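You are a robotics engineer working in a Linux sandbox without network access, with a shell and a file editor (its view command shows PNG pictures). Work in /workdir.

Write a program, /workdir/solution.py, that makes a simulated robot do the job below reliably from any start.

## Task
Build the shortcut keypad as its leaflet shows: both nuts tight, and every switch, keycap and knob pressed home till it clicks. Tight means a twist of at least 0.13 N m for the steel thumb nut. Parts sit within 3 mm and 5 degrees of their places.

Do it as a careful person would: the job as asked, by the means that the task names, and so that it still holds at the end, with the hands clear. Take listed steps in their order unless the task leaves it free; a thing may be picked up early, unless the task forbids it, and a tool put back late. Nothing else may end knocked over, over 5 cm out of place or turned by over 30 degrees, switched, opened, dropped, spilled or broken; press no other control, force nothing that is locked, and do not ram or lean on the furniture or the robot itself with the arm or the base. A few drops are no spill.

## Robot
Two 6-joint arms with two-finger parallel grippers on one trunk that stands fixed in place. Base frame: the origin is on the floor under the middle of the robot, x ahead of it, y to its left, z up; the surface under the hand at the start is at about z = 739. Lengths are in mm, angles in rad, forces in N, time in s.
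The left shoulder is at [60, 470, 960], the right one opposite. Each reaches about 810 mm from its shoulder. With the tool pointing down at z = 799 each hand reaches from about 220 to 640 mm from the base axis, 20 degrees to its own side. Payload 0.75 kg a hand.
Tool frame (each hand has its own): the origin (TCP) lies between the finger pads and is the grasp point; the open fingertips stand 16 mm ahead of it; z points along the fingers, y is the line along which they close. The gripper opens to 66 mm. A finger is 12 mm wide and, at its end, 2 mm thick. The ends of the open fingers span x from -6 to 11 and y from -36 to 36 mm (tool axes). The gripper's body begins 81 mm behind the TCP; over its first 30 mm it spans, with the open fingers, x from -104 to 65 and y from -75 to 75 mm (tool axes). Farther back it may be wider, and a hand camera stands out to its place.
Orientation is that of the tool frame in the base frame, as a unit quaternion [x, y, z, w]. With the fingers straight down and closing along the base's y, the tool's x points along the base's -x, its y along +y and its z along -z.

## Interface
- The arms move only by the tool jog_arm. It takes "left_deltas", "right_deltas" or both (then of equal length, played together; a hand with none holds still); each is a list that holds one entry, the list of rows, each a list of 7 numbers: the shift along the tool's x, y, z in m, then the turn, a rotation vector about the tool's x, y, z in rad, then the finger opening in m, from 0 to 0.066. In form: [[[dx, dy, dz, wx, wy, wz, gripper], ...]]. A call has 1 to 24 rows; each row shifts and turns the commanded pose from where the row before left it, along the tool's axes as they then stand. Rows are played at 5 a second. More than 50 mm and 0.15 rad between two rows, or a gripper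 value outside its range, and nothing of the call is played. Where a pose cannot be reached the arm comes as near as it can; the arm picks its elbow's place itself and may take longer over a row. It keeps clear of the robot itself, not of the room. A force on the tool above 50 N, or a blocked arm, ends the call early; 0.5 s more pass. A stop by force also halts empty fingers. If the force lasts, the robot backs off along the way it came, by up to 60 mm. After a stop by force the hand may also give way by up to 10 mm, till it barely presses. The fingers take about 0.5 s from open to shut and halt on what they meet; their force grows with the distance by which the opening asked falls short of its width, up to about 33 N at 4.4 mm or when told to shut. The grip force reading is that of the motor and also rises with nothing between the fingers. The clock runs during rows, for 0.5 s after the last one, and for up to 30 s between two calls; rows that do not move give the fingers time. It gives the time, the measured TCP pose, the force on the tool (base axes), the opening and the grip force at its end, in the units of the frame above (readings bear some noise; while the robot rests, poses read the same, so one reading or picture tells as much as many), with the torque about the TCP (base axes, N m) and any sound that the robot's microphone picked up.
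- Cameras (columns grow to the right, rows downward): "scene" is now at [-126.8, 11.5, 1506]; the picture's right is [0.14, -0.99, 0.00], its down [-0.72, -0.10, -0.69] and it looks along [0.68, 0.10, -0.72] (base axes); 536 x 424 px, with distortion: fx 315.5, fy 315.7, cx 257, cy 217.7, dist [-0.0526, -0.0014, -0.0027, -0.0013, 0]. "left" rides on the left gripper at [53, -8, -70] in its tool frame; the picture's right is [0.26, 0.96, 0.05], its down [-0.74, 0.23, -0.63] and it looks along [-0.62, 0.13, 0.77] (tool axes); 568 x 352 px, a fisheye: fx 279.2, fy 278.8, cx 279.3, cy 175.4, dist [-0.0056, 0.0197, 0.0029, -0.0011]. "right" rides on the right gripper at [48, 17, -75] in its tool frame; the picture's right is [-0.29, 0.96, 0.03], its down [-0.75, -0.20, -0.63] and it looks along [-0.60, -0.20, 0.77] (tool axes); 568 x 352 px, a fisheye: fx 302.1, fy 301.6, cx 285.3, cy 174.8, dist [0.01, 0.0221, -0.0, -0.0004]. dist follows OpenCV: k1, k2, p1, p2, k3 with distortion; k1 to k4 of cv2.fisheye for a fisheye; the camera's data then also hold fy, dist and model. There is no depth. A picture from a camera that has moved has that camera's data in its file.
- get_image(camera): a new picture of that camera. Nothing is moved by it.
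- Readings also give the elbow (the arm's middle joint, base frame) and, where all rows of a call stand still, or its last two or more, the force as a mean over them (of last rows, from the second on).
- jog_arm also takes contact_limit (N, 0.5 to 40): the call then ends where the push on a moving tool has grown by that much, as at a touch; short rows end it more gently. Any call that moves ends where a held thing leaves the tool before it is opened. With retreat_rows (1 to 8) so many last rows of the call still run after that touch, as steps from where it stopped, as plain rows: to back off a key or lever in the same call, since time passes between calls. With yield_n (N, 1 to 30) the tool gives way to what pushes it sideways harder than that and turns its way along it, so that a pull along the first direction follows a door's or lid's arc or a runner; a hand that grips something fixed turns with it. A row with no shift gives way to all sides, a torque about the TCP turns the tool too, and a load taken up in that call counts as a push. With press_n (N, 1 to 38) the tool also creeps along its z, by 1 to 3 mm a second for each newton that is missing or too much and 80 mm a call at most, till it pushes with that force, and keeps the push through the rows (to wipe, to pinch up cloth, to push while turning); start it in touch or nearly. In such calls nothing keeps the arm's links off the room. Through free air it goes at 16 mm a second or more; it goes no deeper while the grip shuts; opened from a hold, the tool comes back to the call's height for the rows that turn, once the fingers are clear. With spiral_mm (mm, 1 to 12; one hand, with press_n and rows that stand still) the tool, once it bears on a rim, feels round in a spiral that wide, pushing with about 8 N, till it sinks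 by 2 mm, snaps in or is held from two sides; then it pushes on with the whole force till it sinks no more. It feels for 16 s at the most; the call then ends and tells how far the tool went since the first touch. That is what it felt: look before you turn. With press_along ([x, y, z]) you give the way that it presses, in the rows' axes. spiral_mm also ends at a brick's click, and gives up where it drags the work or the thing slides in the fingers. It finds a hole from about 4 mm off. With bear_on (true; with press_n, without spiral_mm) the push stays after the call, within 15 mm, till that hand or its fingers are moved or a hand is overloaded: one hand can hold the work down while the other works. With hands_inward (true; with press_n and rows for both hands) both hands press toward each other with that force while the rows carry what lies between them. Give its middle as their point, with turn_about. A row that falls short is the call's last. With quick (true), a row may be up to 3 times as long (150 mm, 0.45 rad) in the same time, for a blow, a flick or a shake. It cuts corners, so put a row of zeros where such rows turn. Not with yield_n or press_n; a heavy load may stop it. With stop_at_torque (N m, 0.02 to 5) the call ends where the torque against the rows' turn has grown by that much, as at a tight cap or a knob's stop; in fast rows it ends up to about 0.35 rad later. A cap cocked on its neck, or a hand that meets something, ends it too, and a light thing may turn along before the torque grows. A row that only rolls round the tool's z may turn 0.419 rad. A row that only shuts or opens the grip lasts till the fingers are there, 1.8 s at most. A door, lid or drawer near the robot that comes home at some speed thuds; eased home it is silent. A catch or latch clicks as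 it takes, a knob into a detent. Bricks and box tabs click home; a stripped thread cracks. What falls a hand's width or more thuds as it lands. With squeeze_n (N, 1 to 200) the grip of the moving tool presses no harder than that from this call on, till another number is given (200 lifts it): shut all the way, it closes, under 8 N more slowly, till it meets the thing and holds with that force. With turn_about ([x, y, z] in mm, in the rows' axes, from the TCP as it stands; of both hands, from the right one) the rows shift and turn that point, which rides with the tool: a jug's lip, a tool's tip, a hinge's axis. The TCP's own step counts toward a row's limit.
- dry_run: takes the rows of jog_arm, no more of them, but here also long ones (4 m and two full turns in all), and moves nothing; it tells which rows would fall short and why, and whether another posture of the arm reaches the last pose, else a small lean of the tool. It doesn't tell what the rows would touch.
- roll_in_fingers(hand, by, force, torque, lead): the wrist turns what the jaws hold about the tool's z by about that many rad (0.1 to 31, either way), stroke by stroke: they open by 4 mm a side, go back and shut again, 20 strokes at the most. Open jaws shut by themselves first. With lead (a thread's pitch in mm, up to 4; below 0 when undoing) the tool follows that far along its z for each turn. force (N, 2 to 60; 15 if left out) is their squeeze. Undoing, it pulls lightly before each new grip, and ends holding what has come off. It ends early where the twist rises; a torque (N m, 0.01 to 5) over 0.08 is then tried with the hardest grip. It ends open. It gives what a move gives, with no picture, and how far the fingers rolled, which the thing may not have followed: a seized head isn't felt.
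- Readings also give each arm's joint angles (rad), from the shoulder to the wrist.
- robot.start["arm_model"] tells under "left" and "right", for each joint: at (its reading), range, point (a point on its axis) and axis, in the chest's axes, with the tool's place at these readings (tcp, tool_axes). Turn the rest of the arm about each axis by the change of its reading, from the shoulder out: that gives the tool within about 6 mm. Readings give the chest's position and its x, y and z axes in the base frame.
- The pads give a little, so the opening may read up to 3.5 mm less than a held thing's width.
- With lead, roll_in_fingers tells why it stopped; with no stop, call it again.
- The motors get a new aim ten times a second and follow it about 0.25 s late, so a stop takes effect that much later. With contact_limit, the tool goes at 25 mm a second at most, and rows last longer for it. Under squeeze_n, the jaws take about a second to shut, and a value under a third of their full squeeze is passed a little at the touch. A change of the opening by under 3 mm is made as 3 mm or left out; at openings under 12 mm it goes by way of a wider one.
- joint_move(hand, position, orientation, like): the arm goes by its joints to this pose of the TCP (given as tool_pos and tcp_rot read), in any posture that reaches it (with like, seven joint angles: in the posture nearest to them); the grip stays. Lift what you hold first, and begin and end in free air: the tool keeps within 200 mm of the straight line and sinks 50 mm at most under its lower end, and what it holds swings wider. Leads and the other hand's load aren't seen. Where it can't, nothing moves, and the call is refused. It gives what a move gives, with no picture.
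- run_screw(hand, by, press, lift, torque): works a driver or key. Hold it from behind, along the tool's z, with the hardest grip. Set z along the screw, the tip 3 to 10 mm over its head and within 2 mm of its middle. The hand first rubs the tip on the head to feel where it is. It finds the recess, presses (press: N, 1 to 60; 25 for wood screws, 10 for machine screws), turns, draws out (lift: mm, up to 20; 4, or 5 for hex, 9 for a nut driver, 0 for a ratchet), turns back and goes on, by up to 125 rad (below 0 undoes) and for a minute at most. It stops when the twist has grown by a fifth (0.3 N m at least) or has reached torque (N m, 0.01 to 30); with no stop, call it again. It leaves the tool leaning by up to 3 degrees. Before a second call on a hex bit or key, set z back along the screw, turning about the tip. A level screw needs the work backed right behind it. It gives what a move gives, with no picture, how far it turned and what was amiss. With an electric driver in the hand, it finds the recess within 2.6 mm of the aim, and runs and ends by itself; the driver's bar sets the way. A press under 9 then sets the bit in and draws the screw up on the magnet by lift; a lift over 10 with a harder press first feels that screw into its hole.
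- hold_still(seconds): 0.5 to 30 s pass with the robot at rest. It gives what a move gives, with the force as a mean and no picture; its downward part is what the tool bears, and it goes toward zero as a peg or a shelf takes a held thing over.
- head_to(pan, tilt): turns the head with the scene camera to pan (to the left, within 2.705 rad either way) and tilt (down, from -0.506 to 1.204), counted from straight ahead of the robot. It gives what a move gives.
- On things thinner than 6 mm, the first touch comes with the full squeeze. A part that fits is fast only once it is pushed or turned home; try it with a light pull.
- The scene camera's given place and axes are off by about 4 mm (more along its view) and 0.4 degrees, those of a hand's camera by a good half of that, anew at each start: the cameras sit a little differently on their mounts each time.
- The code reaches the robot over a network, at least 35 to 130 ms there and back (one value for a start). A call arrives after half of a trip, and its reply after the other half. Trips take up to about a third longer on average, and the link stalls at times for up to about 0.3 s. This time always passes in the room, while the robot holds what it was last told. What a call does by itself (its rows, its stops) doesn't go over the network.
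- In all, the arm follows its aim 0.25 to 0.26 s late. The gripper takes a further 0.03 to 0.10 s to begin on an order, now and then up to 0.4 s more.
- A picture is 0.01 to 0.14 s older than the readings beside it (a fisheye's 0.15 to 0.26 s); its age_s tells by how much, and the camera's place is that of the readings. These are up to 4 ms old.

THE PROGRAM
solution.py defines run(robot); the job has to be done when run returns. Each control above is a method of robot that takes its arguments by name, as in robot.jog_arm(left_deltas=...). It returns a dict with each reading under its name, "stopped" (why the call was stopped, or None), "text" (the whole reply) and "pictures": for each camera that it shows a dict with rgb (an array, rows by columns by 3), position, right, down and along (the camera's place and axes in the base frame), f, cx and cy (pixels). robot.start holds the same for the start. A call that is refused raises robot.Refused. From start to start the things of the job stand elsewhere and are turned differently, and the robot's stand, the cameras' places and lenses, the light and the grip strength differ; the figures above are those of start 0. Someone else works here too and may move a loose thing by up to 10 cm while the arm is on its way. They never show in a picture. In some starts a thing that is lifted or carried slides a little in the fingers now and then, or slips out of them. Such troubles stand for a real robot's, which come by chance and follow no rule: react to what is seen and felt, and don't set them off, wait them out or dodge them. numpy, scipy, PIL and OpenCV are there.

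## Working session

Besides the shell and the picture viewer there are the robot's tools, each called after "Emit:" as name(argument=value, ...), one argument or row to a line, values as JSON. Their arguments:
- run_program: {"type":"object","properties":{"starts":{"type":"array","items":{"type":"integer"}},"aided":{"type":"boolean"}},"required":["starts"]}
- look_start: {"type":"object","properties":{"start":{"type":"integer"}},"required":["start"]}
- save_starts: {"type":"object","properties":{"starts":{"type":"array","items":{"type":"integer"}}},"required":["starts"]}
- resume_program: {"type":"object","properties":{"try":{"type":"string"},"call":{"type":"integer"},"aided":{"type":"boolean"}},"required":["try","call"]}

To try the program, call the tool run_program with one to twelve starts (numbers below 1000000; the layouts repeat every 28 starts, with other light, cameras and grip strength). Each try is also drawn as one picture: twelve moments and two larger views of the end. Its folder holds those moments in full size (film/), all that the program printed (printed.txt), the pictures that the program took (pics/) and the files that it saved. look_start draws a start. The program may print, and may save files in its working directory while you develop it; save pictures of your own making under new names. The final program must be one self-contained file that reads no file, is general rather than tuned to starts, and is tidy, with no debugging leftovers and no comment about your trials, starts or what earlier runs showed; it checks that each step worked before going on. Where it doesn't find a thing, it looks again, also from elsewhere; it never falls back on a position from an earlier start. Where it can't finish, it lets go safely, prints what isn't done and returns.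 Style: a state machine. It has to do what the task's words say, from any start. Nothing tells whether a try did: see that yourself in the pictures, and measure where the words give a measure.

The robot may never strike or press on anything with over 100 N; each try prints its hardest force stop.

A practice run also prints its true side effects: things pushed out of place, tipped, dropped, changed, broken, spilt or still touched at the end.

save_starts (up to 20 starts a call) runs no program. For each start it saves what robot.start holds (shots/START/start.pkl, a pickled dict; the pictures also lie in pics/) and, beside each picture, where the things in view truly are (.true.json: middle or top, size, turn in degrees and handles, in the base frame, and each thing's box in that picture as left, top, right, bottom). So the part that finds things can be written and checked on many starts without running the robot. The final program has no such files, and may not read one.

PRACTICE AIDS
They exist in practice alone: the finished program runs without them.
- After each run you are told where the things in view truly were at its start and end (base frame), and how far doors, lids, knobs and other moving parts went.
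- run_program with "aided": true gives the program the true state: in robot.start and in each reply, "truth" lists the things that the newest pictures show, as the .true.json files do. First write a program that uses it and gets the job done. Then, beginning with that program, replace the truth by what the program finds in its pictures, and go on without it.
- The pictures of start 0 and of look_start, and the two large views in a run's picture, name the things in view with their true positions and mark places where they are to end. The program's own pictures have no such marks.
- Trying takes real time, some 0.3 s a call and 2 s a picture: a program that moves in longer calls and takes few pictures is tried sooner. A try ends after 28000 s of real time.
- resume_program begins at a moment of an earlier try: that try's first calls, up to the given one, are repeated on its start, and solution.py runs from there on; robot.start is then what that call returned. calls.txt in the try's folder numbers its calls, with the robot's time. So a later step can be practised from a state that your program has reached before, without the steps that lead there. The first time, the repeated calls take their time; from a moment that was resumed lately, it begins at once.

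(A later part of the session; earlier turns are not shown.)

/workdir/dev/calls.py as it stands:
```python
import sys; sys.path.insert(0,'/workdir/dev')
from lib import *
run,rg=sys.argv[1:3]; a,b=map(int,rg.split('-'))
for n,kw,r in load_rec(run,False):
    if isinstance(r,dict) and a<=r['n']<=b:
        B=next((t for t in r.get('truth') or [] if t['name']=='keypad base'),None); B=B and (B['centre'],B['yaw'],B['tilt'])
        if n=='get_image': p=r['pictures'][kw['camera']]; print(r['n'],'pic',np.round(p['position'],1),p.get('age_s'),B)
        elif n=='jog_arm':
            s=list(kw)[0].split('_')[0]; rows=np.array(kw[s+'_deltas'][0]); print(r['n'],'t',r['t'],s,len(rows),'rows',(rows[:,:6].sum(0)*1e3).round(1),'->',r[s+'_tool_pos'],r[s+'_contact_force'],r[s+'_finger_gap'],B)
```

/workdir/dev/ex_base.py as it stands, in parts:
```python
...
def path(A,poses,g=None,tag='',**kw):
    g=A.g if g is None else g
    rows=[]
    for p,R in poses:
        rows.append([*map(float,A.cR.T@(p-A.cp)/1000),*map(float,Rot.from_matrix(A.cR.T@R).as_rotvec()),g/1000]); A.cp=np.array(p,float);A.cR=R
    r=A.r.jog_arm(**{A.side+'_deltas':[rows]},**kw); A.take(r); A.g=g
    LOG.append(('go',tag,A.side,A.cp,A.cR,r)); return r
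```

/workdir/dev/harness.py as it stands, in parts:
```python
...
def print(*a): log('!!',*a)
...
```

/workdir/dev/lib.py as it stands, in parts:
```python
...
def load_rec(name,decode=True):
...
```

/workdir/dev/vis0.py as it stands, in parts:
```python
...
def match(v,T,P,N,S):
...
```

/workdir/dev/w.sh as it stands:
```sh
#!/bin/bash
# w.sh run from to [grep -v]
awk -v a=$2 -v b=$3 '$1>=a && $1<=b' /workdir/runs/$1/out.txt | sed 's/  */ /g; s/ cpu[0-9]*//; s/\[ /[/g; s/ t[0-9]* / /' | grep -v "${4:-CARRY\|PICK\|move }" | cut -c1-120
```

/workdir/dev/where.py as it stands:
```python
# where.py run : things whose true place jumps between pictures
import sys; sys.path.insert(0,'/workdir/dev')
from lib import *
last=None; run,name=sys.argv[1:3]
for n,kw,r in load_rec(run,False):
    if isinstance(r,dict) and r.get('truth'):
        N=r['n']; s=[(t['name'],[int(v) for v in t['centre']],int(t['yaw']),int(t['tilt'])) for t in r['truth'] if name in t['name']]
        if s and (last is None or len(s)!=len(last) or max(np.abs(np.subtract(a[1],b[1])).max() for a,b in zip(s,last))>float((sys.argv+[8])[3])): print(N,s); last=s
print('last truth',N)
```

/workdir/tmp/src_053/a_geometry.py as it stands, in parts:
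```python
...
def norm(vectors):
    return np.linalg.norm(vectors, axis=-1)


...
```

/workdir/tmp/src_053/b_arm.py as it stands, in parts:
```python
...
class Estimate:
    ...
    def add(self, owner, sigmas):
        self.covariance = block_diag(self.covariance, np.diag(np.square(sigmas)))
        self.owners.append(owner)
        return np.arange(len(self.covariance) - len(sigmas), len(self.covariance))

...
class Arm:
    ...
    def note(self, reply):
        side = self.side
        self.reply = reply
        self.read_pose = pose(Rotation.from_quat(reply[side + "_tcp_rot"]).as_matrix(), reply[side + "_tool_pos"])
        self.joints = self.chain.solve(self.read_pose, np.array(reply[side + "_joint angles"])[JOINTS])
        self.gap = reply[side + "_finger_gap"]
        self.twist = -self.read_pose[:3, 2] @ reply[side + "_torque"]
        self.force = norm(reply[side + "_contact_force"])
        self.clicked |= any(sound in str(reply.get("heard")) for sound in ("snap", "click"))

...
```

```bash
cd /workdir && cat > tmp/a.py <<'E'
import sys; sys.path.insert(0,'/workdir/dev')
from lib import *
for n,kw,r in load_rec('053_start59',False):
    if isinstance(r,dict) and r.get('truth') and n=='get_image' and 220<r['n']<800:
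        s=[t for t in r['truth'] if 'yellow key switch' in t['name']]
        if s: print(r['n'],s[0]['centre'],s[0]['tilt'],s[0]['foot_top_z'],end=' | ')
E
python3 tmp/a.py; grep -n "heard" runs/053_start59/out.txt | head -5; python3 dev/zm.py 053_start59 497,170,735 30 4 790-847 | tail -1; cat dev/zm.py
```

```text
221 [417.0, 172.0, 734.0] 0 [725.0, 743.0] | 223 [417.0, 172.0, 734.0] 0 [725.0, 743.0] | 232 [417.0, 172.0, 734.0] 0 [725.0, 743.0] | 234 [417.0, 172.0, 734.0] 0 [725.0, 743.0] | 236 [417.0, 172.0, 734.0] 0 [725.0, 743.0] | 239 [417.0, 172.0, 734.0] 0 [725.0, 743.0] | 241 [417.0, 172.0, 734.0] 0 [725.0, 743.0] | 244 [417.0, 172.0, 734.0] 0 [725.0, 743.0] | 249 [417.0, 172.0, 734.0] 0 [725.0, 743.0] | 263 [417.0, 172.0, 734.0] 0 [725.0, 743.0] | 269 [417.0, 172.0, 734.0] 0 [725.0, 743.0] | 297 [417.0, 172.0, 734.0] 0 [725.0, 743.0] | 303 [417.0, 172.0, 734.0] 0 [725.0, 743.0] | 401 [417.0, 172.0, 734.0] 0 [725.0, 743.0] | 403 [417.0, 172.0, 734.0] 0 [725.0, 743.0] | 406 [417.0, 172.0, 734.0] 0 [725.0, 743.0] | 408 [417.0, 172.0, 734.0] 0 [725.0, 743.0] | 435 [417.0, 172.0, 734.0] 0 [725.0, 743.0] | 437 [417.0, 172.0, 734.0] 0 [725.0, 743.0] | 440 [417.0, 172.0, 734.0] 0 [725.0, 743.0] | 445 [417.0, 172.0, 734.0] 0 [725.0, 743.0] | 545 [417.0, 172.0, 734.0] 0 [725.0, 743.0] | 547 [417.0, 172.0, 734.0] 0 [725.0, 743.0] | 549 [497.0, 170.0, 734.0] 180 [726.0, 743.0] | 551 [497.0, 170.0, 734.0] 180 [726.0, 743.0] | 553 [497.0, 170.0, 734.0] 180 [726.0, 743.0] | 555 [497.0, 170.0, 734.0] 180 [726.0, 743.0] | 557 [497.0, 170.0, 734.0] 180 [726.0, 743.0] | 559 [497.0, 170.0, 734.0] 180 [726.0, 743.0] | 565 [497.0, 170.0, 734.0] 180 [726.0, 743.0] | 568 [497.0, 170.0, 734.0] 180 [726.0, 743.0] | 576 [497.0, 170.0, 734.0] 180 [726.0, 743.0] | 578 [497.0, 170.0, 734.0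] 180 [726.0, 743.0] | 582 [497.0, 170.0, 734.0] 180 [726.0, 743.0] | 584 [497.0, 170.0, 734.0] 180 [726.0, 743.0] | 615 [497.0, 170.0, 734.0] 180 [726.0, 743.0] | 617 [497.0, 170.0, 734.0] 180 [726.0, 743.0] | 619 [497.0, 170.0, 734.0] 180 [726.0, 743.0] | 621 [497.0, 170.0, 734.0] 180 [726.0, 743.0] | 623 [497.0, 170.0, 734.0] 180 [726.0, 743.0] | 625 [497.0, 170.0, 734.0] 180 [726.0, 743.0] | 628 [497.0, 170.0, 734.0] 180 [726.0, 743.0] | 638 [497.0, 170.0, 734.0] 180 [726.0, 743.0] | 640 [497.0, 170.0, 734.0] 180 [726.0, 743.0] | 644 [497.0, 170.0, 734.0] 180 [726.0, 743.0] | 646 [497.0, 170.0, 734.0] 180 [726.0, 743.0] | 662 [497.0, 170.0, 734.0] 180 [726.0, 743.0] | 664 [497.0, 170.0, 734.0] 180 [726.0, 743.0] | 666 [497.0, 170.0, 734.0] 180 [726.0, 743.0] | 668 [497.0, 170.0, 734.0] 180 [726.0, 743.0] | 680 [497.0, 170.0, 734.0] 180 [726.0, 743.0] | 682 [497.0, 170.0, 734.0] 180 [726.0, 743.0] | 684 [497.0, 170.0, 734.0] 180 [726.0, 743.0] | 703 [497.0, 170.0, 734.0] 180 [726.0, 743.0] | 705 [497.0, 170.0, 734.0] 180 [726.0, 743.0] | 707 [497.0, 170.0, 734.0] 180 [726.0, 743.0] | 709 [497.0, 170.0, 734.0] 180 [726.0, 743.0] | 728 [497.0, 170.0, 734.0] 180 [726.0, 743.0] | 734 [497.0, 170.0, 734.0] 180 [726.0, 743.0] | 740 [497.0, 170.0, 734.0] 180 [726.0, 743.0] | 754 [497.0, 170.0, 734.0] 180 [726.0, 743.0] | 756 [497.0, 170.0, 734.0] 180 [726.0, 743.0] | 758 [497.0, 170.0, 734.0] 180 [726.0, 743.0] | 761 [497.0, 170.0, 734.0] 180 [726.0, 743.0] | 774 [497.0, 170.0, 734.0] 180 [726.0, 743.0] | 776 [497.0, 170.0, 734.0] 180 [726.0, 743.0] | 778 [497.0, 170.0, 734.0] 180 [726.0, 743.0] | 791 [497.0, 170.0, 734.0] 180 [726.0, 743.0] | 793 [497.0, 170.0, 734.0] 180 [726.0, 743.0] | 795 [497.0, 170.0, 734.0] 180 [726.0, 743.0] | 798 [497.0, 170.0, 734.0] 180 [726.0, 743.0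] | 129:608 t968    >> heard: snap
225:786 t1273    >> heard: snap
306:1397 t2483    >> heard: snap
399:1962 t3573    >> heard: snap
419:1993 t3620    >> heard: snap
# zm.py run name mm cols calls... : zoom on the true place of a thing
exec(open('/workdir/dev/rp.py').read())
run,name,mm,cols=sys.argv[1],sys.argv[2],float(sys.argv[3]),int(sys.argv[4]); C=calls_of(run); ims=[]
want=[n for a in sys.argv[5:] for n in range(int(a.split('-')[0]),int(a.split('-')[-1])+1) if n in C and C[n][0]=='get_image']
S=sorted((int(f.split('state_')[1].split('_')[0]) for f in glob.glob(f'/workdir/runs/{run}/dbg/state_*')))
for n in want:
    j=replay(run,max(s for s in S if s<=max(n,S[1])))
    if ',' in name: p=np.array(list(map(float,name.split(','))))
    else: p=np.array(min(((abs(k-n+0.5),t['centre']) for k in C for t in C[k][2].get('truth') or [] if name in t['name']))[1])
    v=view_at(j,n); q=apply(inverse(v.camera),p); z=unit(q); up=v.camera[:3,:3].T@UP; x=unit(np.cross(z,up)); 
    im,_=v.flatten(pose(np.stack([x,np.cross(z,x),z],1),q),(110,110),mm/220); im=np.ascontiguousarray((255*(im/255)**0.7).clip(0,255).astype(np.uint8))
    cv2.putText(im,str(n),(2,12),0,0.45,(255,255,0)); ims.append(im)
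save('m.png',grid(ims,cols))
```

View /workdir/tmp/m.png

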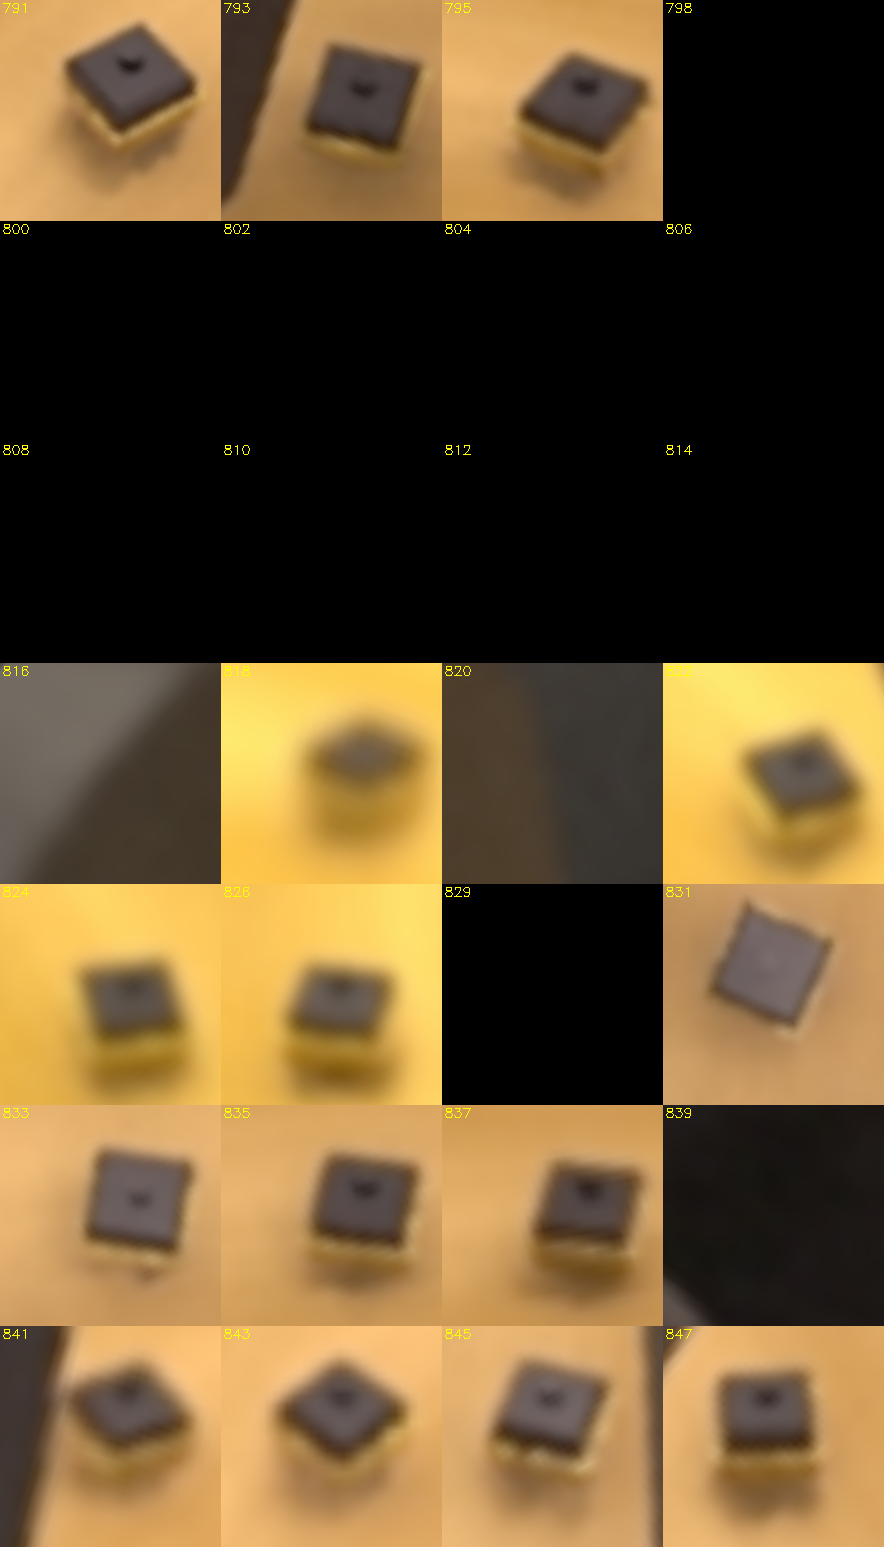

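```bash
cd /workdir; python3 dev/calls.py 053_start59 544-550 | cut -c1-220; grep -i -n "yellow\|side eff" runs/053_start59/*.txt | grep -v out.txt | cut -c1-300 | head; ls runs/053_start59
```

```text
544 t 857.6 left 13 rows [   4.4   -3.2    2.8   76.9  -69.1 1308.7] -> [437.1, 59.7, 816.1] [9.9, -11.7, -1.7] 65.9 ([464.0, -25.0, 740.0], 97.0, 0)
545 pic [418.3 117.1 885.1] 0.225 ([464.0, -25.0, 740.0], 97.0, 0)
546 t 860.8 left 12 rows [   -4.9    -2.7    18.5   -89.7    31.  -1193.8] -> [443.4, 54.7, 818.5] [-1.4, 2.8, 1.3] 65.9 ([464.0, -25.0, 740.0], 97.0, 0)
547 pic [376.3  60.3 880.4] 0.223 ([464.0, -25.0, 740.0], 97.0, 0)
548 t 864.7 left 14 rows [ 338.    50.5  -42.4  279.3  -82.2 1343.9] -> [270.0, 384.1, 809.3] [5.9, -2.5, -6.4] 65.9 ([464.0, -25.0, 740.0], 97.0, 0)
549 pic [267.1 453.  869.6] 0.235 ([464.0, -25.0, 740.0], 97.0, 0)
550 t 867.9 left 12 rows [  -33.9    19.9     0.6   -28.7   362.6 -1126.5] -> [302.4, 358.5, 811.7] [-5.0, 4.5, 1.3] 65.9 ([464.0, -25.0, 740.0], 97.0, 0)
calls.txt
dbg
film
film.png
out.txt
pics
printed.txt
rec.pkl
solution.py
```

```bash
cd /workdir && ls runs | tr '\n' ' ' | cut -c1-1500; ls runs/*/rec.pkl | wc -l; df -h /workdir | tail -1; cat > dev/jumps.py <<'E'
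import sys,glob; sys.path.insert(0,'/workdir/dev')
from lib import *
for f in sorted(glob.glob('/workdir/runs/%s*/rec.pkl'%sys.argv[1])):
    run=f.split('/')[-2]; last={}; low=[]
    try:
      for n,kw,r in load_rec(run,False):
        if not isinstance(r,dict): continue
        for s in ('left','right'):
            if s+'_tool_pos' in r and r[s+'_tool_pos'][2]<800: low.append((r['n'],np.array(r[s+'_tool_pos'])))
        names=[t['name'] for t in r.get('truth') or []]
        for t in r.get('truth') or []:
            if 'nut' in t['name'] or 'knob' in t['name']: continue
            if t['name'] in last:
                m,o=last[t['name']]; d=np.subtract(t['centre'],o['centre'])
                if np.linalg.norm(d)>15 and not any(k>=m-12 and np.linalg.norm(p[:2]-o['centre'][:2])<45+t['size'][0]/2 for k,p in low): print(run,m,r['n'],'t%.0f'%r['t'],t['name'],o['centre'],d,o['yaw'],t['yaw'],o['tilt'],t['tilt'])
            last[t['name']]=(r['n'],t)
    except Exception as e: print(run,'err',repr(e)[:50])
E
python3 dev/jumps.py 0 2>&1 | cut -c1-150 | head -50
```

```text
002_start0 004_start0 005_start0 005_start1 005_start2 005_start3 006_start0 007_start0 007_start1 007_start5 008_start0 009_start0 010_start0 011_start0 012_start0 013_start0 013_start12 013_start20 013_start24 013_start3 013_start5 014_start23 015_start23 016_start23 017_start23 018_start23 019_start23 020_start23 021_start23 022_start23 023_start23 024_start23 025_start23 026_start23 027_start23 028_start23 029_start23 030_start23 031_start23 032_start23 033_start23 034_start23 035_start28 035_start35 038_start29 038_start30 038_start31 038_start32 038_start33 038_start34 038_start35 038_start36 038_start37 038_start38 038_start39 038_start40 039_start29 039_start31 039_start32 039_start37 040_start29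 040_start31 040_start32 040_start37 041_start29 041_start31 041_start32 041_start37 042_start29 042_start31 042_start32 042_start37 043_start28 043_start30 043_start33 043_start34 043_start38 043_start41 044_start28 044_start30 044_start33 044_start35 044_start36 044_start38 044_start39 044_start40 045_start28 046_start28 047_start35 047_start38 048_start42 048_start43 048_start44 048_start45 048_start46 048_start47 048_start48 048_start49 049_start49 050_start49 051_start50 051_start51 051_start52 051_start53 051_start54 051_start55 051_start56 051_start57 052_start53 052_start54 053_start56 053_start58 053_start59 053_start60 053_start61 053_start68 
103
/dev/vda        252G   16G   66G  20% /
011_start0 err KeyError('n')
012_start0 err KeyError('n')
013_start0 err KeyError('n')
013_start12 err KeyError('n')
013_start20 err KeyError('n')
013_start24 err KeyError('n')
013_start3 err KeyError('n')
013_start5 err KeyError('n')
024_start23 80 81 t138 board rest [284.0, 193.0, 730.0] [ -10. -285.    0.] -89.0 -84.0 0 0
024_start23 err KeyError('t')
030_start23 err KeyError('t')
032_start23 413 413 t628 board rest [274.0, -92.0, 730.0] [ 10. 285.   0.] -84.0 -89.0 0 0
032_start23 err KeyError('t')
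033_start23 511 512 t765 green key switch [413.0, 36.0, 752.0] [ 35. 120.   0.] 175.0 175.0 0 0
033_start23 524 527 t804 board rest [274.0, -92.0, 730.0] [ 10. 285.   0.] -84.0 -89.0 0 0
035_start35 err KeyError('t')
038_start30 err KeyError('t')
038_start35 err KeyError('t')
039_start29 105 106 t175 keypad circuit board [458.0, -3.0, 795.0] [36.  0.  0.] -85.0 -85.0 1 1
039_start29 110 111 t180 keypad circuit board [493.0, -2.0, 809.0] [-35.  -3. -17.] -85.0 -85.0 1 2
039_start29 112 113 t182 keypad circuit board [458.0, -5.0, 792.0] [35.  0.  2.] -85.0 -85.0 2 2
039_start29 117 118 t187 keypad circuit board [493.0, -5.0, 809.0] [-35.   1. -16.] -85.0 -85.0 2 2
039_start29 119 120 t189 keypad circuit board [458.0, -4.0, 793.0] [36.  0.  0.] -85.0 -85.0 2 2
039_start29 121 122 t191 keypad circuit board [494.0, -4.0, 793.0] [-1.  0. 16.] -85.0 -85.0 2 2
039_start29 138 139 t209 keypad circuit board [493.0, -1.0, 809.0] [-35.  -3. -15.] -85.0 -85.0 1 1
039_start29 140 141 t211 keypad circuit board [458.0, -4.0, 794.0] [36.  2.  0.] -85.0 -85.0 1 1
039_start29 142 143 t213 keypad circuit board [494.0, -2.0, 794.0] [ 0.  0. 18.] -85.0 -85.0 1 1
039_start29 145 146 t217 keypad circuit board [494.0, -2.0, 812.0] [-36.  -4. -20.] -85.0 -85.0 1 1
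039_start29 147 148 t219 keypad circuit board [458.0, -6.0, 792.0] [36.  3.  2.] -85.0 -85.0 1 1
039_start29 149 150 t220 keypad circuit board [494.0, -3.0, 794.0] [ 0. -1. 17.] -85.0 -85.0 1 1
039_start29 152 153 t224 keypad circuit board [494.0, -4.0, 811.0] [-36.   1. -21.] -85.0 -84.0 1 1
039_start29 154 155 t226 keypad circuit board [458.0, -3.0, 790.0] [36.  0.  6.] -84.0 -85.0 1 1
039_start29 156 157 t227 keypad circuit board [494.0, -3.0, 796.0] [-73.  -7. -48.] -85.0 -87.0 1 1
039_start29 156 157 t227 green key switch [416.0, 35.0, 746.0] [-37.  -5.   0.] 60.0 79.0 0 76
039_start29 156 157 t227 pink keycap [419.0, -95.0, 742.0] [-34.  -1.   0.] -84.0 -88.0 0 0
039_start29 157 158 t231 green key switch [379.0, 30.0, 746.0] [-37.   7.  -1.] 79.0 80.0 76 36
039_start29 157 158 t231 yellow key switch [393.0, -56.0, 746.0] [-22.   1.  -1.] 91.0 89.0 5 134
039_start37 128 129 t216 keypad circuit board [474.0, 101.0, 818.0] [ 35. -68. -23.] 138.0 90.0 1 0
040_start29 105 106 t173 keypad circuit board [457.0, -3.0, 793.0] [36.  0. -2.] -85.0 -85.0 1 1
040_start32 218 219 t334 keypad circuit board [414.0, -28.0, 797.0] [-41.   1. -50.] -91.0 -90.0 1 0
040_start32 218 219 t334 blue keycap [370.0, -84.0, 742.0] [-39.   8.   0.] -64.0 -175.0 0 0
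040_start37 103 104 t175 keypad circuit board [475.0, 114.0, 815.0] [ 33. -62. -23.] 140.0 91.0 1 1
040_start37 236 237 t345 keypad circuit board [502.0, 44.0, 793.0] [ 2.  1. 19.] 90.0 90.0 0 1
040_start37 237 238 t347 keypad circuit board [504.0, 45.0, 812.0] [ -4.  -1. -20.] 90.0 90.0 1 0
040_start37 241 242 t351 keypad circuit board [500.0, 44.0, 792.0] [ 2.  0. 20.] 90.0 90.0 0 1
040_start37 242 243 t353 keypad circuit board [502.0, 44.0, 812.0] [ -1.   0. -21.] 90.0 90.0 1 1
040_start37 245 246 t354 keypad circuit board [501.0, 44.0, 791.0] [ 25.   1. -36.] 90.0 91.0 1 20
040_start37 245 246 t354 green keycap [542.0, 83.0, 742.0] [18. -4.  0.] 103.0 56.0 0 0
040_start37 245 246 t354 white keycap [550.0, -28.0, 742.0] [16.  1.  0.] 138.0 138.0 0 0
041_start29 107 108 t178 keypad circuit board [453.0, -7.0, 794.0] [40.  5.  2.] -85.0 -85.0 1 1
```

```bash
cd /workdir && sed -i "s/if 'nut' in t\['name'\] or 'knob' in t\['name'\]: continue/if any(w in t['name'] for w in ('nut','knob','rest','circuit','plate')): continue/; s/'t%.0f'%r\['t'\]/'t%.0f'%r.get('t',0)/" dev/jumps.py; (python3 dev/jumps.py 038;python3 dev/jumps.py 04[3-9]; python3 dev/jumps.py 05) 2>&1 | cut -c1-130 | head -50
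```

```text
038_start35 74 74 t0 blue network plug [478.0, -355.0, 744.0] [ 49. -63.   0.] -48.0 -64.0 90 90
038_start35 74 75 t138 blue network plug [527.0, -418.0, 744.0] [-49.  63.   0.] -64.0 -48.0 90 90
038_start35 75 75 t138 blue network plug [478.0, -355.0, 744.0] [ 49. -63.   0.] -48.0 -64.0 90 90
038_start35 75 85 t150 blue network plug [527.0, -418.0, 744.0] [-49.  63.   0.] -64.0 -48.0 90 90
038_start35 92 92 t0 blue network plug [478.0, -355.0, 744.0] [ 49. -63.   0.] -48.0 -64.0 90 90
038_start35 92 93 t158 blue network plug [527.0, -418.0, 744.0] [-49.  63.   0.] -64.0 -48.0 90 90
038_start35 93 93 t158 blue network plug [478.0, -355.0, 744.0] [ 49. -63.   0.] -48.0 -64.0 90 90
038_start35 93 94 t0 blue network plug [527.0, -418.0, 744.0] [-49.  63.   0.] -64.0 -48.0 90 90
038_start35 94 94 t0 blue network plug [478.0, -355.0, 744.0] [ 49. -63.   0.] -48.0 -64.0 90 90
038_start35 94 95 t162 blue network plug [527.0, -418.0, 744.0] [-49.  63.   0.] -64.0 -48.0 90 90
038_start35 95 95 t162 blue network plug [478.0, -355.0, 744.0] [ 49. -63.   0.] -48.0 -64.0 90 90
043_start28 226 226 t0 blue network plug [637.0, -278.0, 745.0] [-22. -46.   0.] -122.0 -115.0 90 90
043_start28 226 227 t381 blue network plug [615.0, -324.0, 745.0] [22. 46.  0.] -115.0 -122.0 90 90
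043_start28 227 227 t381 blue network plug [637.0, -278.0, 745.0] [-22. -46.   0.] -122.0 -115.0 90 90
043_start28 227 228 t382 blue network plug [615.0, -324.0, 745.0] [22. 46.  0.] -115.0 -122.0 90 90
043_start28 228 228 t382 blue network plug [637.0, -278.0, 745.0] [-22. -46.   0.] -122.0 -115.0 90 90
043_start28 228 229 t383 blue network plug [615.0, -324.0, 745.0] [22. 46.  0.] -115.0 -122.0 90 90
043_start28 229 229 t383 blue network plug [637.0, -278.0, 745.0] [-22. -46.   0.] -122.0 -115.0 90 90
043_start28 229 230 t385 blue network plug [615.0, -324.0, 745.0] [22. 46.  0.] -115.0 -122.0 90 90
043_start28 230 230 t385 blue network plug [637.0, -278.0, 745.0] [-22. -46.   0.] -122.0 -115.0 90 90
043_start33 584 585 t906 green key switch [437.0, 134.0, 811.0] [ -5. -56. -18.] -163.0 176.0 0 1
043_start33 692 693 t1054 orange key switch [431.0, 53.0, 809.0] [ -2.   1. -16.] -95.0 -95.0 0 1
043_start33 815 816 t1217 yellow key switch [438.0, 53.0, 813.0] [ -8. -23. -15.] 99.0 86.0 3 0
043_start33 909 910 t1355 blue key switch [417.0, 16.0, 807.0] [  9. -34. -11.] 67.0 87.0 6 0
043_start33 1185 1186 t1779 green keycap [433.0, 78.0, 805.0] [ -2.   0. -15.] -94.0 -95.0 0 3
043_start33 1276 1277 t1911 yellow keycap [428.0, 30.0, 805.0] [  1.   1. -17.] -94.0 -95.0 0 2
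043_start33 1338 1339 t2002 blue keycap [424.0, -14.0, 806.0] [  3.  -2. -17.] 176.0 176.0 0 3
043_start34 1018 1019 t1626 pink keycap [426.0, 77.0, 804.0] [  0.  -2. -17.] -179.0 -180.0 0 3
043_start34 1063 1064 t1695 orange keycap [422.0, 52.0, 802.0] [  3.   3. -16.] 91.0 91.0 1 2
043_start38 156 157 t267 yellow keycap [443.0, 353.0, 799.0] [176.  22. -55.] 107.0 120.0 4 1
043_start38 121 596 t0 blue network plug [501.0, -306.0, 734.0] [-31.  29.   0.] -48.0 -49.0 90 90
043_start38 596 596 t0 blue network plug [470.0, -277.0, 734.0] [ 31. -29.   0.] -49.0 -48.0 90 90
043_start38 596 597 t937 blue network plug [501.0, -306.0, 734.0] [-31.  29.   0.] -48.0 -49.0 90 90
043_start38 597 597 t937 blue network plug [470.0, -277.0, 734.0] [ 31. -29.   0.] -49.0 -48.0 90 90
043_start38 597 598 t938 blue network plug [501.0, -306.0, 734.0] [-31.  29.   0.] -48.0 -49.0 90 90
043_start38 598 598 t938 blue network plug [470.0, -277.0, 734.0] [ 31. -29.   0.] -49.0 -48.0 90 90
043_start38 598 599 t938 blue network plug [501.0, -306.0, 734.0] [-31.  29.   0.] -48.0 -49.0 90 90
043_start38 599 599 t938 blue network plug [470.0, -277.0, 734.0] [ 31. -29.   0.] -49.0 -48.0 90 90
043_start38 599 600 t940 blue network plug [501.0, -306.0, 734.0] [-31.  29.   0.] -48.0 -49.0 90 90
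043_start38 600 600 t940 blue network plug [470.0, -277.0, 734.0] [ 31. -29.   0.] -49.0 -48.0 90 90
043_start38 600 601 t940 blue network plug [501.0, -306.0, 734.0] [-31.  29.   0.] -48.0 -49.0 90 90
043_start38 601 601 t940 blue network plug [470.0, -277.0, 734.0] [ 31. -29.   0.] -49.0 -48.0 90 90
043_start38 601 602 t941 blue network plug [501.0, -306.0, 734.0] [-31.  29.   0.] -48.0 -49.0 90 90
043_start38 602 602 t941 blue network plug [470.0, -277.0, 734.0] [ 31. -29.   0.] -49.0 -48.0 90 90
043_start38 602 603 t942 blue network plug [501.0, -306.0, 734.0] [-31.  29.   0.] -48.0 -49.0 90 90
043_start38 603 603 t942 blue network plug [470.0, -277.0, 734.0] [ 31. -29.   0.] -49.0 -48.0 90 90
043_start38 603 604 t943 blue network plug [501.0, -306.0, 734.0] [-31.  29.   0.] -48.0 -49.0 90 90
043_start38 604 604 t943 blue network plug [470.0, -277.0, 734.0] [ 31. -29.   0.] -49.0 -48.0 90 90
043_start38 604 605 t944 blue network plug [501.0, -306.0, 734.0] [-31.  29.   0.] -48.0 -49.0 90 90
043_start38 605 605 t944 blue network plug [470.0, -277.0, 734.0] [ 31. -29.   0.] -49.0 -48.0 90 90
```

```bash
cd /workdir && (python3 dev/jumps.py 038;python3 dev/jumps.py 04[3-9]; python3 dev/jumps.py 05) > tmp/jumps.txt 2>&1; python3 - <<'E'
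import re
seen=set()
for l in open('/workdir/tmp/jumps.txt'):
    m=re.match(r'(\S+) (\d+) (\d+) t(\d+) (.*?) \[(.*?)\] \[(.*?)\] (.*)',l)
    if not m: continue
    z=float(m.group(6).split(',')[2]); k=(m.group(1),m.group(5))
    if z>752 or k in seen: continue
    seen.add(k); print(re.sub(r'\.0|\.(?= |\])','',l.strip())[:120])
E
```

```text
038_start35 74 74 t0 blue network plug [478, -355, 744] [ 49 -63   0] -48 -64 90 90
043_start28 226 226 t0 blue network plug [637, -278, 745] [-22 -46   0] -122 -115 90 90
043_start38 121 596 t0 blue network plug [501, -306, 734] [-31  29   0] -48 -49 90 90
043_start38 1054 1054 t0 power plug [471, -489, 734] [40 -6  0] -112 -87 90 90
043_start41 229 230 t380 orange keycap [367, -54, 732] [-13 -63   0] -95 -97 0 0
043_start41 1576 1576 t0 blue network plug [395, -396, 733] [ 12 -38   0] -73 -65 90 90
044_start28 212 212 t0 blue network plug [637, -278, 745] [-22 -46   0] -122 -115 90 90
044_start28 395 395 t625 power plug [625, -352, 744] [ 13 -84   0] -56 -74 90 90
044_start30 298 298 t0 blue network plug [504, -445, 735] [82 58  0] -162 -118 90 90
044_start30 306 307 t0 power plug [550, -519, 735] [11 20  0] -92 -99 90 90
044_start35 1178 1178 t0 blue network plug [478, -355, 744] [ 49 -63   0] -48 -64 90 90
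044_start35 1179 1179 t2002 power plug [506, -474, 743] [ 30 -36   0] -88 -92 90 90
044_start38 244 245 t420 yellow key switch [532, 328, 737] [  9 -15  -1] -74 156 0 36
044_start38 654 655 t1141 green key switch [455, 241, 737] [ 4 46 -1] 5 0 0 110
044_start38 654 655 t1141 blue key switch [407, 369, 743] [-4 31 -1] 7 11 0 101
044_start39 112 112 t0 blue network plug [587, -472, 739] [  2 -42   0] -87 -87 90 90
048_start42 1045 1045 t0 blue network plug [535, -419, 735] [ 51 -62   0] -43 -66 90 90
048_start46 225 323 t0 blue network plug [565, -399, 746] [-9 54  0] -76 -70 90 90
048_start46 1398 1398 t0 power plug [547, -439, 746] [ 16 -56  -1] -148 -134 87 90
048_start47 193 193 t0 power plug [402, -586, 746] [  4 -23   0] -126 -101 90 90
048_start47 191 193 t0 blue network plug [445, -435, 747] [ -6 -18   0] -113 -99 90 90
048_start48 227 227 t381 blue network plug [518, -380, 749] [ -2 -42   0] -92 -92 90 90
048_start49 1178 1178 t1791 blue network plug [526, -427, 750] [-10 -32   0] -105 -100 90 90
051_start51 657 1120 t0 blue network plug [423, -364, 731] [16 35  0] -107 -108 90 90
051_start51 1130 1130 t0 power plug [523, -436, 730] [-25 -78   0] -118 -132 90 90
051_start52 128 128 t235 blue network plug [421, -513, 736] [  2 -20   0] -93 -81 90 90
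051_start53 223 223 t0 blue network plug [581, -363, 740] [  2 -42   0] -87 -87 90 90
051_start53 224 224 t403 power plug [562, -488, 740] [ 19 -18   0] -77 -76 90 90
051_start54 984 984 t0 blue network plug [528, -343, 751] [ 28 -41   0] -58 -65 90 90
051_start55 1453 1475 t0 blue network plug [549, -460, 749] [33 72  0] -119 -121 90 90
051_start56 47 1309 t0 blue network plug [614, -324, 745] [22 46  0] -115 -122 90 90
051_start57 251 251 t414 blue network plug [551, -386, 743] [-21 -36   0] -120 -118 90 90
052_start53 352 352 t0 blue network plug [581, -363, 740] [  2 -42   0] -87 -87 90 90
052_start53 352 352 t0 power plug [562, -488, 740] [ 19 -18   0] -77 -76 90 90
053_start58 430 722 t0 blue network plug [505, -445, 735] [79 55  0] -162 -120 90 90
053_start58 785 786 t1228 white key switch [524, 298, 744] [-17  -5  -1] -60 -64 0 88
053_start59 44 49 t102 blue network plug [467, -349, 731] [25 73  0] -121 -100 90 90
053_start59 185 186 t325 power plug [536, -367, 731] [ 26 -38   0] -50 -72 88 90
053_start59 547 548 t865 yellow key switch [417, 172, 734] [80 -2  0] -31 167 0 180
053_start60 496 497 t0 blue network plug [508, -540, 743] [-31 -36   0] -134 -133 90 90
053_start60 1318 1318 t0 power plug [389, -588, 743] [  1 -30   0] -94 -135 88 90
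053_start61 612 613 t941 white key switch [383, 114, 749] [-18   5  -1] 74 14 0 101
053_start68 485 485 t0 blue network plug [523, -372, 734] [  3 -42   0] -86 -86 90 90
053_start68 490 491 t0 power plug [501, -457, 733] [  35 -117    0] -95 -86 90 90
053_start68 1977 1978 t3555 white key switch [444, -24, 738] [23 -1 -3] 20 -159 51 110
```

```bash
cd /workdir && python3 dev/zm.py 053_start59 "pink key switch" 45 6 1429-1433 1664-1682 ; cp tmp/m.png tmp/m1.png; python3 dev/where.py 053_start59 "pink key switch" 3| cut -c1-100 | tail -5; dev/w.sh 053_start59 2080 2400 | cut -c1-110 | grep -v "press\|  fit" | grep -v "thumb nut -\|FIND\|SURVEY" | head -50; python3 dev/where.py 053_start59 "orange keycap" 3| cut -c1-100 | tail -5
```

```text
1416 [('pink key switch', [464, 18, 783], -176, 3)]
1417 [('pink key switch', [472, -8, 754], -160, 140)]
1962 [('pink key switch', [473, -4, 754], -159, 138)]
2869 [('pink key switch', [469, -2, 754], -158, 138)]
last truth 2878
2080 at [27.6 -100.5 26. -2.8 1.2 116.5] | orange ke 379 -104 z26 yaw-150 tilt0
2084 gap 0.0
2084 !! keycap 2: ## DROP
2084 RECOVER keycap 2
2096 inspect switch 0.56 tip0.0 [478.4 -75.6 17.7] col2 0.65
2104 inspect keycap 0.75 tip0.0 [527.4 84.1 0.1] col5 0.19
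2158 parts 6 of 102 missing [] worst 1.24 scale 0.940
2165 inspect keycap 0.75 tip0.0 [527.3 84.1 -0.5] col5 0.20
2218 parts 6 of 109 missing [] worst 1.21 scale 0.940
2225 inspect keycap 0.76 tip0.0 [527.4 83.8 -0.7] col5 0.19
2232 inspect thumb nut 0.25 tip1.6 [399.1 -132.7 8.1] col1 2.56
2283 parts 6 of 93 missing [] worst 1.43 scale 0.940
2289 inspect keycap 0.76 tip0.0 [527. 84.4 0.1] col5 0.18
2289 PLAN left direct lean -0.70 at [517. 82. 741.] hind 0.00
2298 gap 16.3
2300 at [154.7 -58. 24.3 2.7 -2.4 102. ] | pink keyc 526 87 z25 yaw15 tilt0
2304 at [-0.1 0.2 61.6 0.2 0.3 -0.2] | blue keyc 480 -93 z31 yaw-86 tilt0
2306 at [-0.2 0.6 43.3 0.4 0.2 -0.1] | blue keyc 480 -93 z31 yaw-86 tilt0
2306 SEAT keycap 2
2308 at [0.3 4.1 33.9 1.5 0.3 0.1] | blue keyc 480 -93 z31 yaw-86 tilt0
2311 at [-0.2 -0.3 32.7 0.2 1.1 0.1] | blue keyc 479 -93 z31 yaw-86 tilt0
2311 PRESS keycap 2
2319 CHECK keycap 2
2324 sits [0.1 0.1 31.2 1.2 -1.1 -0.5] | blue keyc 479 -92 z31 yaw-87 tilt0
2324 PUSH_HOME keycap 2
2342 !! keycap 2: it did not click
2342 RECOVER keycap 2
2348 CHECK keycap 2
2352 sits [-0.4 0.2 31. 0. 1.5 0.4] | blue keyc 479 -93 z31 yaw-87 tilt0
2352 PUSH_HOME keycap 2
2370 !! keycap 2: it did not click
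2370 RECOVER keycap 2
2382 inspect keycap 0.18 tip0.0 [476.9 -74.6 31.2] col5 1.31
2388 inspect thumb nut 0.30 tip1.6 [399.1 -132.5 7.4] col1 2.45
2054 [('orange keycap', [379, -104, 731], -150, 1)]
2079 [('orange keycap', [379, -104, 756], -150, 0)]
2081 [('orange keycap', [471, -73, 788], 93, 3)]
2083 [('orange keycap', [399, -128, 734], 156, 90)]
last truth 2878
```

View /workdir/tmp/m1.png

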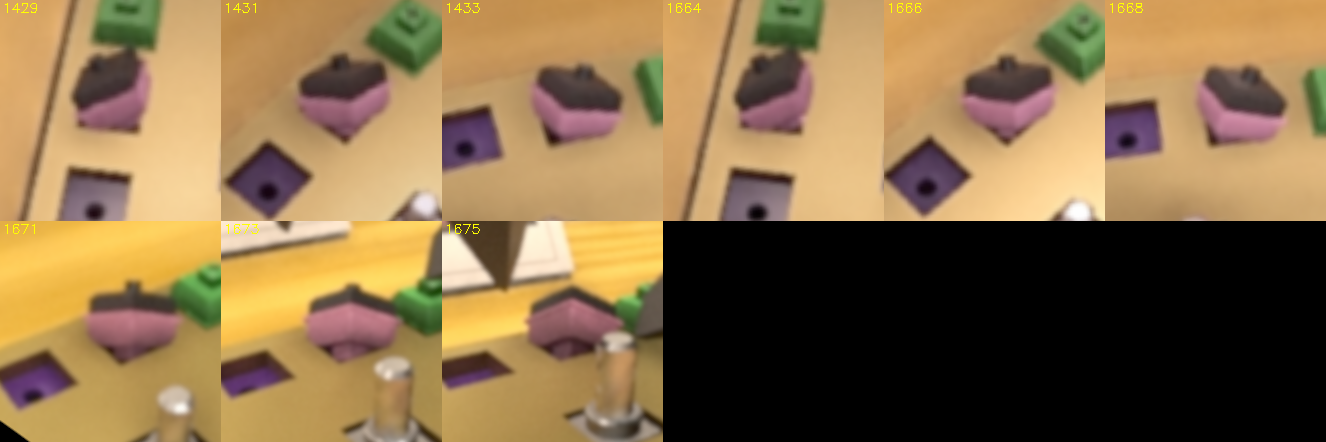

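```bash
cd /workdir && dev/w.sh 053_start59 1660 1910 zzz | cut -c1-110 | head -40; python3 dev/zm.py 053_start59 "orange keycap" 45 6 2226-2232 2383-2388
```

```text
1660 inspect thumb nut -0.11 tip0.0 [475.8 -56.6 11.2] col1 2.50
1668 inspect switch 0.29 tip2.3 [474.2 -11.5 20.6] col5 1.10
1668 PLAN right via [321. -237.] lean 0.74 at [463. -14. 766.] hind 1.91
1668 PICK switch 5
1671 fit part s0.40 v1.00 m0.6 [-1.3 -0.6 -0.5 0. 0. -1.4]
1673 fit part s0.35 v1.00 m0.3 [-0.4 -0.4 0.2 0. -0. -0.1]
1673 fit part s0.35 v1.00 m0.3 [-0.5 -0.6 0.3 0. -0. -0.4]
1674 move right [463. -14. 767.] miss [-1.6 -0.4 -6. ]
1675 fit part s0.32 v1.00 m0.8 [0.5 -1.6 -0.4 0. 0. -0.4]
1675 fit part s0.32 v1.00 m0.6 [0.3 -1.8 -0.4 0. 0. -0.4]
1683 unsettled [-1.17 -1.75 -5.34 -0. ]
1683 !! switch 5: the hand does not get down to it
1683 RECOVER switch 5
1687 move right [465. -13. 810.] miss [3.5 3.9 13.5]
1688 move right [415. -38. 897.] miss [1.7 2.9 12.8]
1689 fit keypad s0.59 v0.95 m3.2 [1.5 -2.3 0.4 -0.2 -0.1 0.1]
1689 FIND switch 5
1695 inspect thumb nut 0.08 tip1.6 [476.1 -9.9 20.5] col1 2.32
1702 inspect thumb nut -0.40 tip0.0 [236.1 -481.8 7.4] col1 3.57
1709 inspect knob -0.69 tip0.0 [203.3 -350.6 3.1] col1 3.66
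1717 inspect thumb nut -0.03 tip1.6 [185.5 -383.6 4.5] col1 2.28
1717 SURVEY switch 5
1768 parts 11 of 103 missing [] worst 1.40 scale 0.940
1768 FIND switch 5
1777 inspect switch 0.29 tip0.0 [192.2 -393.4 0.3] col7 1.68
1785 inspect knob 0.25 tip1.6 [498.5 166.6 -3.5] col1 1.28
1791 inspect thumb nut -0.07 tip0.0 [470.9 36.2 11.1] col1 2.51
1791 SURVEY switch 5
1844 parts 11 of 105 missing [] worst 0.89 scale 0.940
1844 FIND switch 5
1851 inspect thumb nut 0.11 tip1.6 [475.6 -10.8 21.3] col1 2.25
1858 inspect thumb nut 0.04 tip1.6 [471.9 36. 15.6] col1 2.52
1858 SURVEY switch 5
1910 parts 11 of 102 missing [] worst 0.86 scale 0.940
1910 !! SKIP switch 5
1910 FIND switch 6
```

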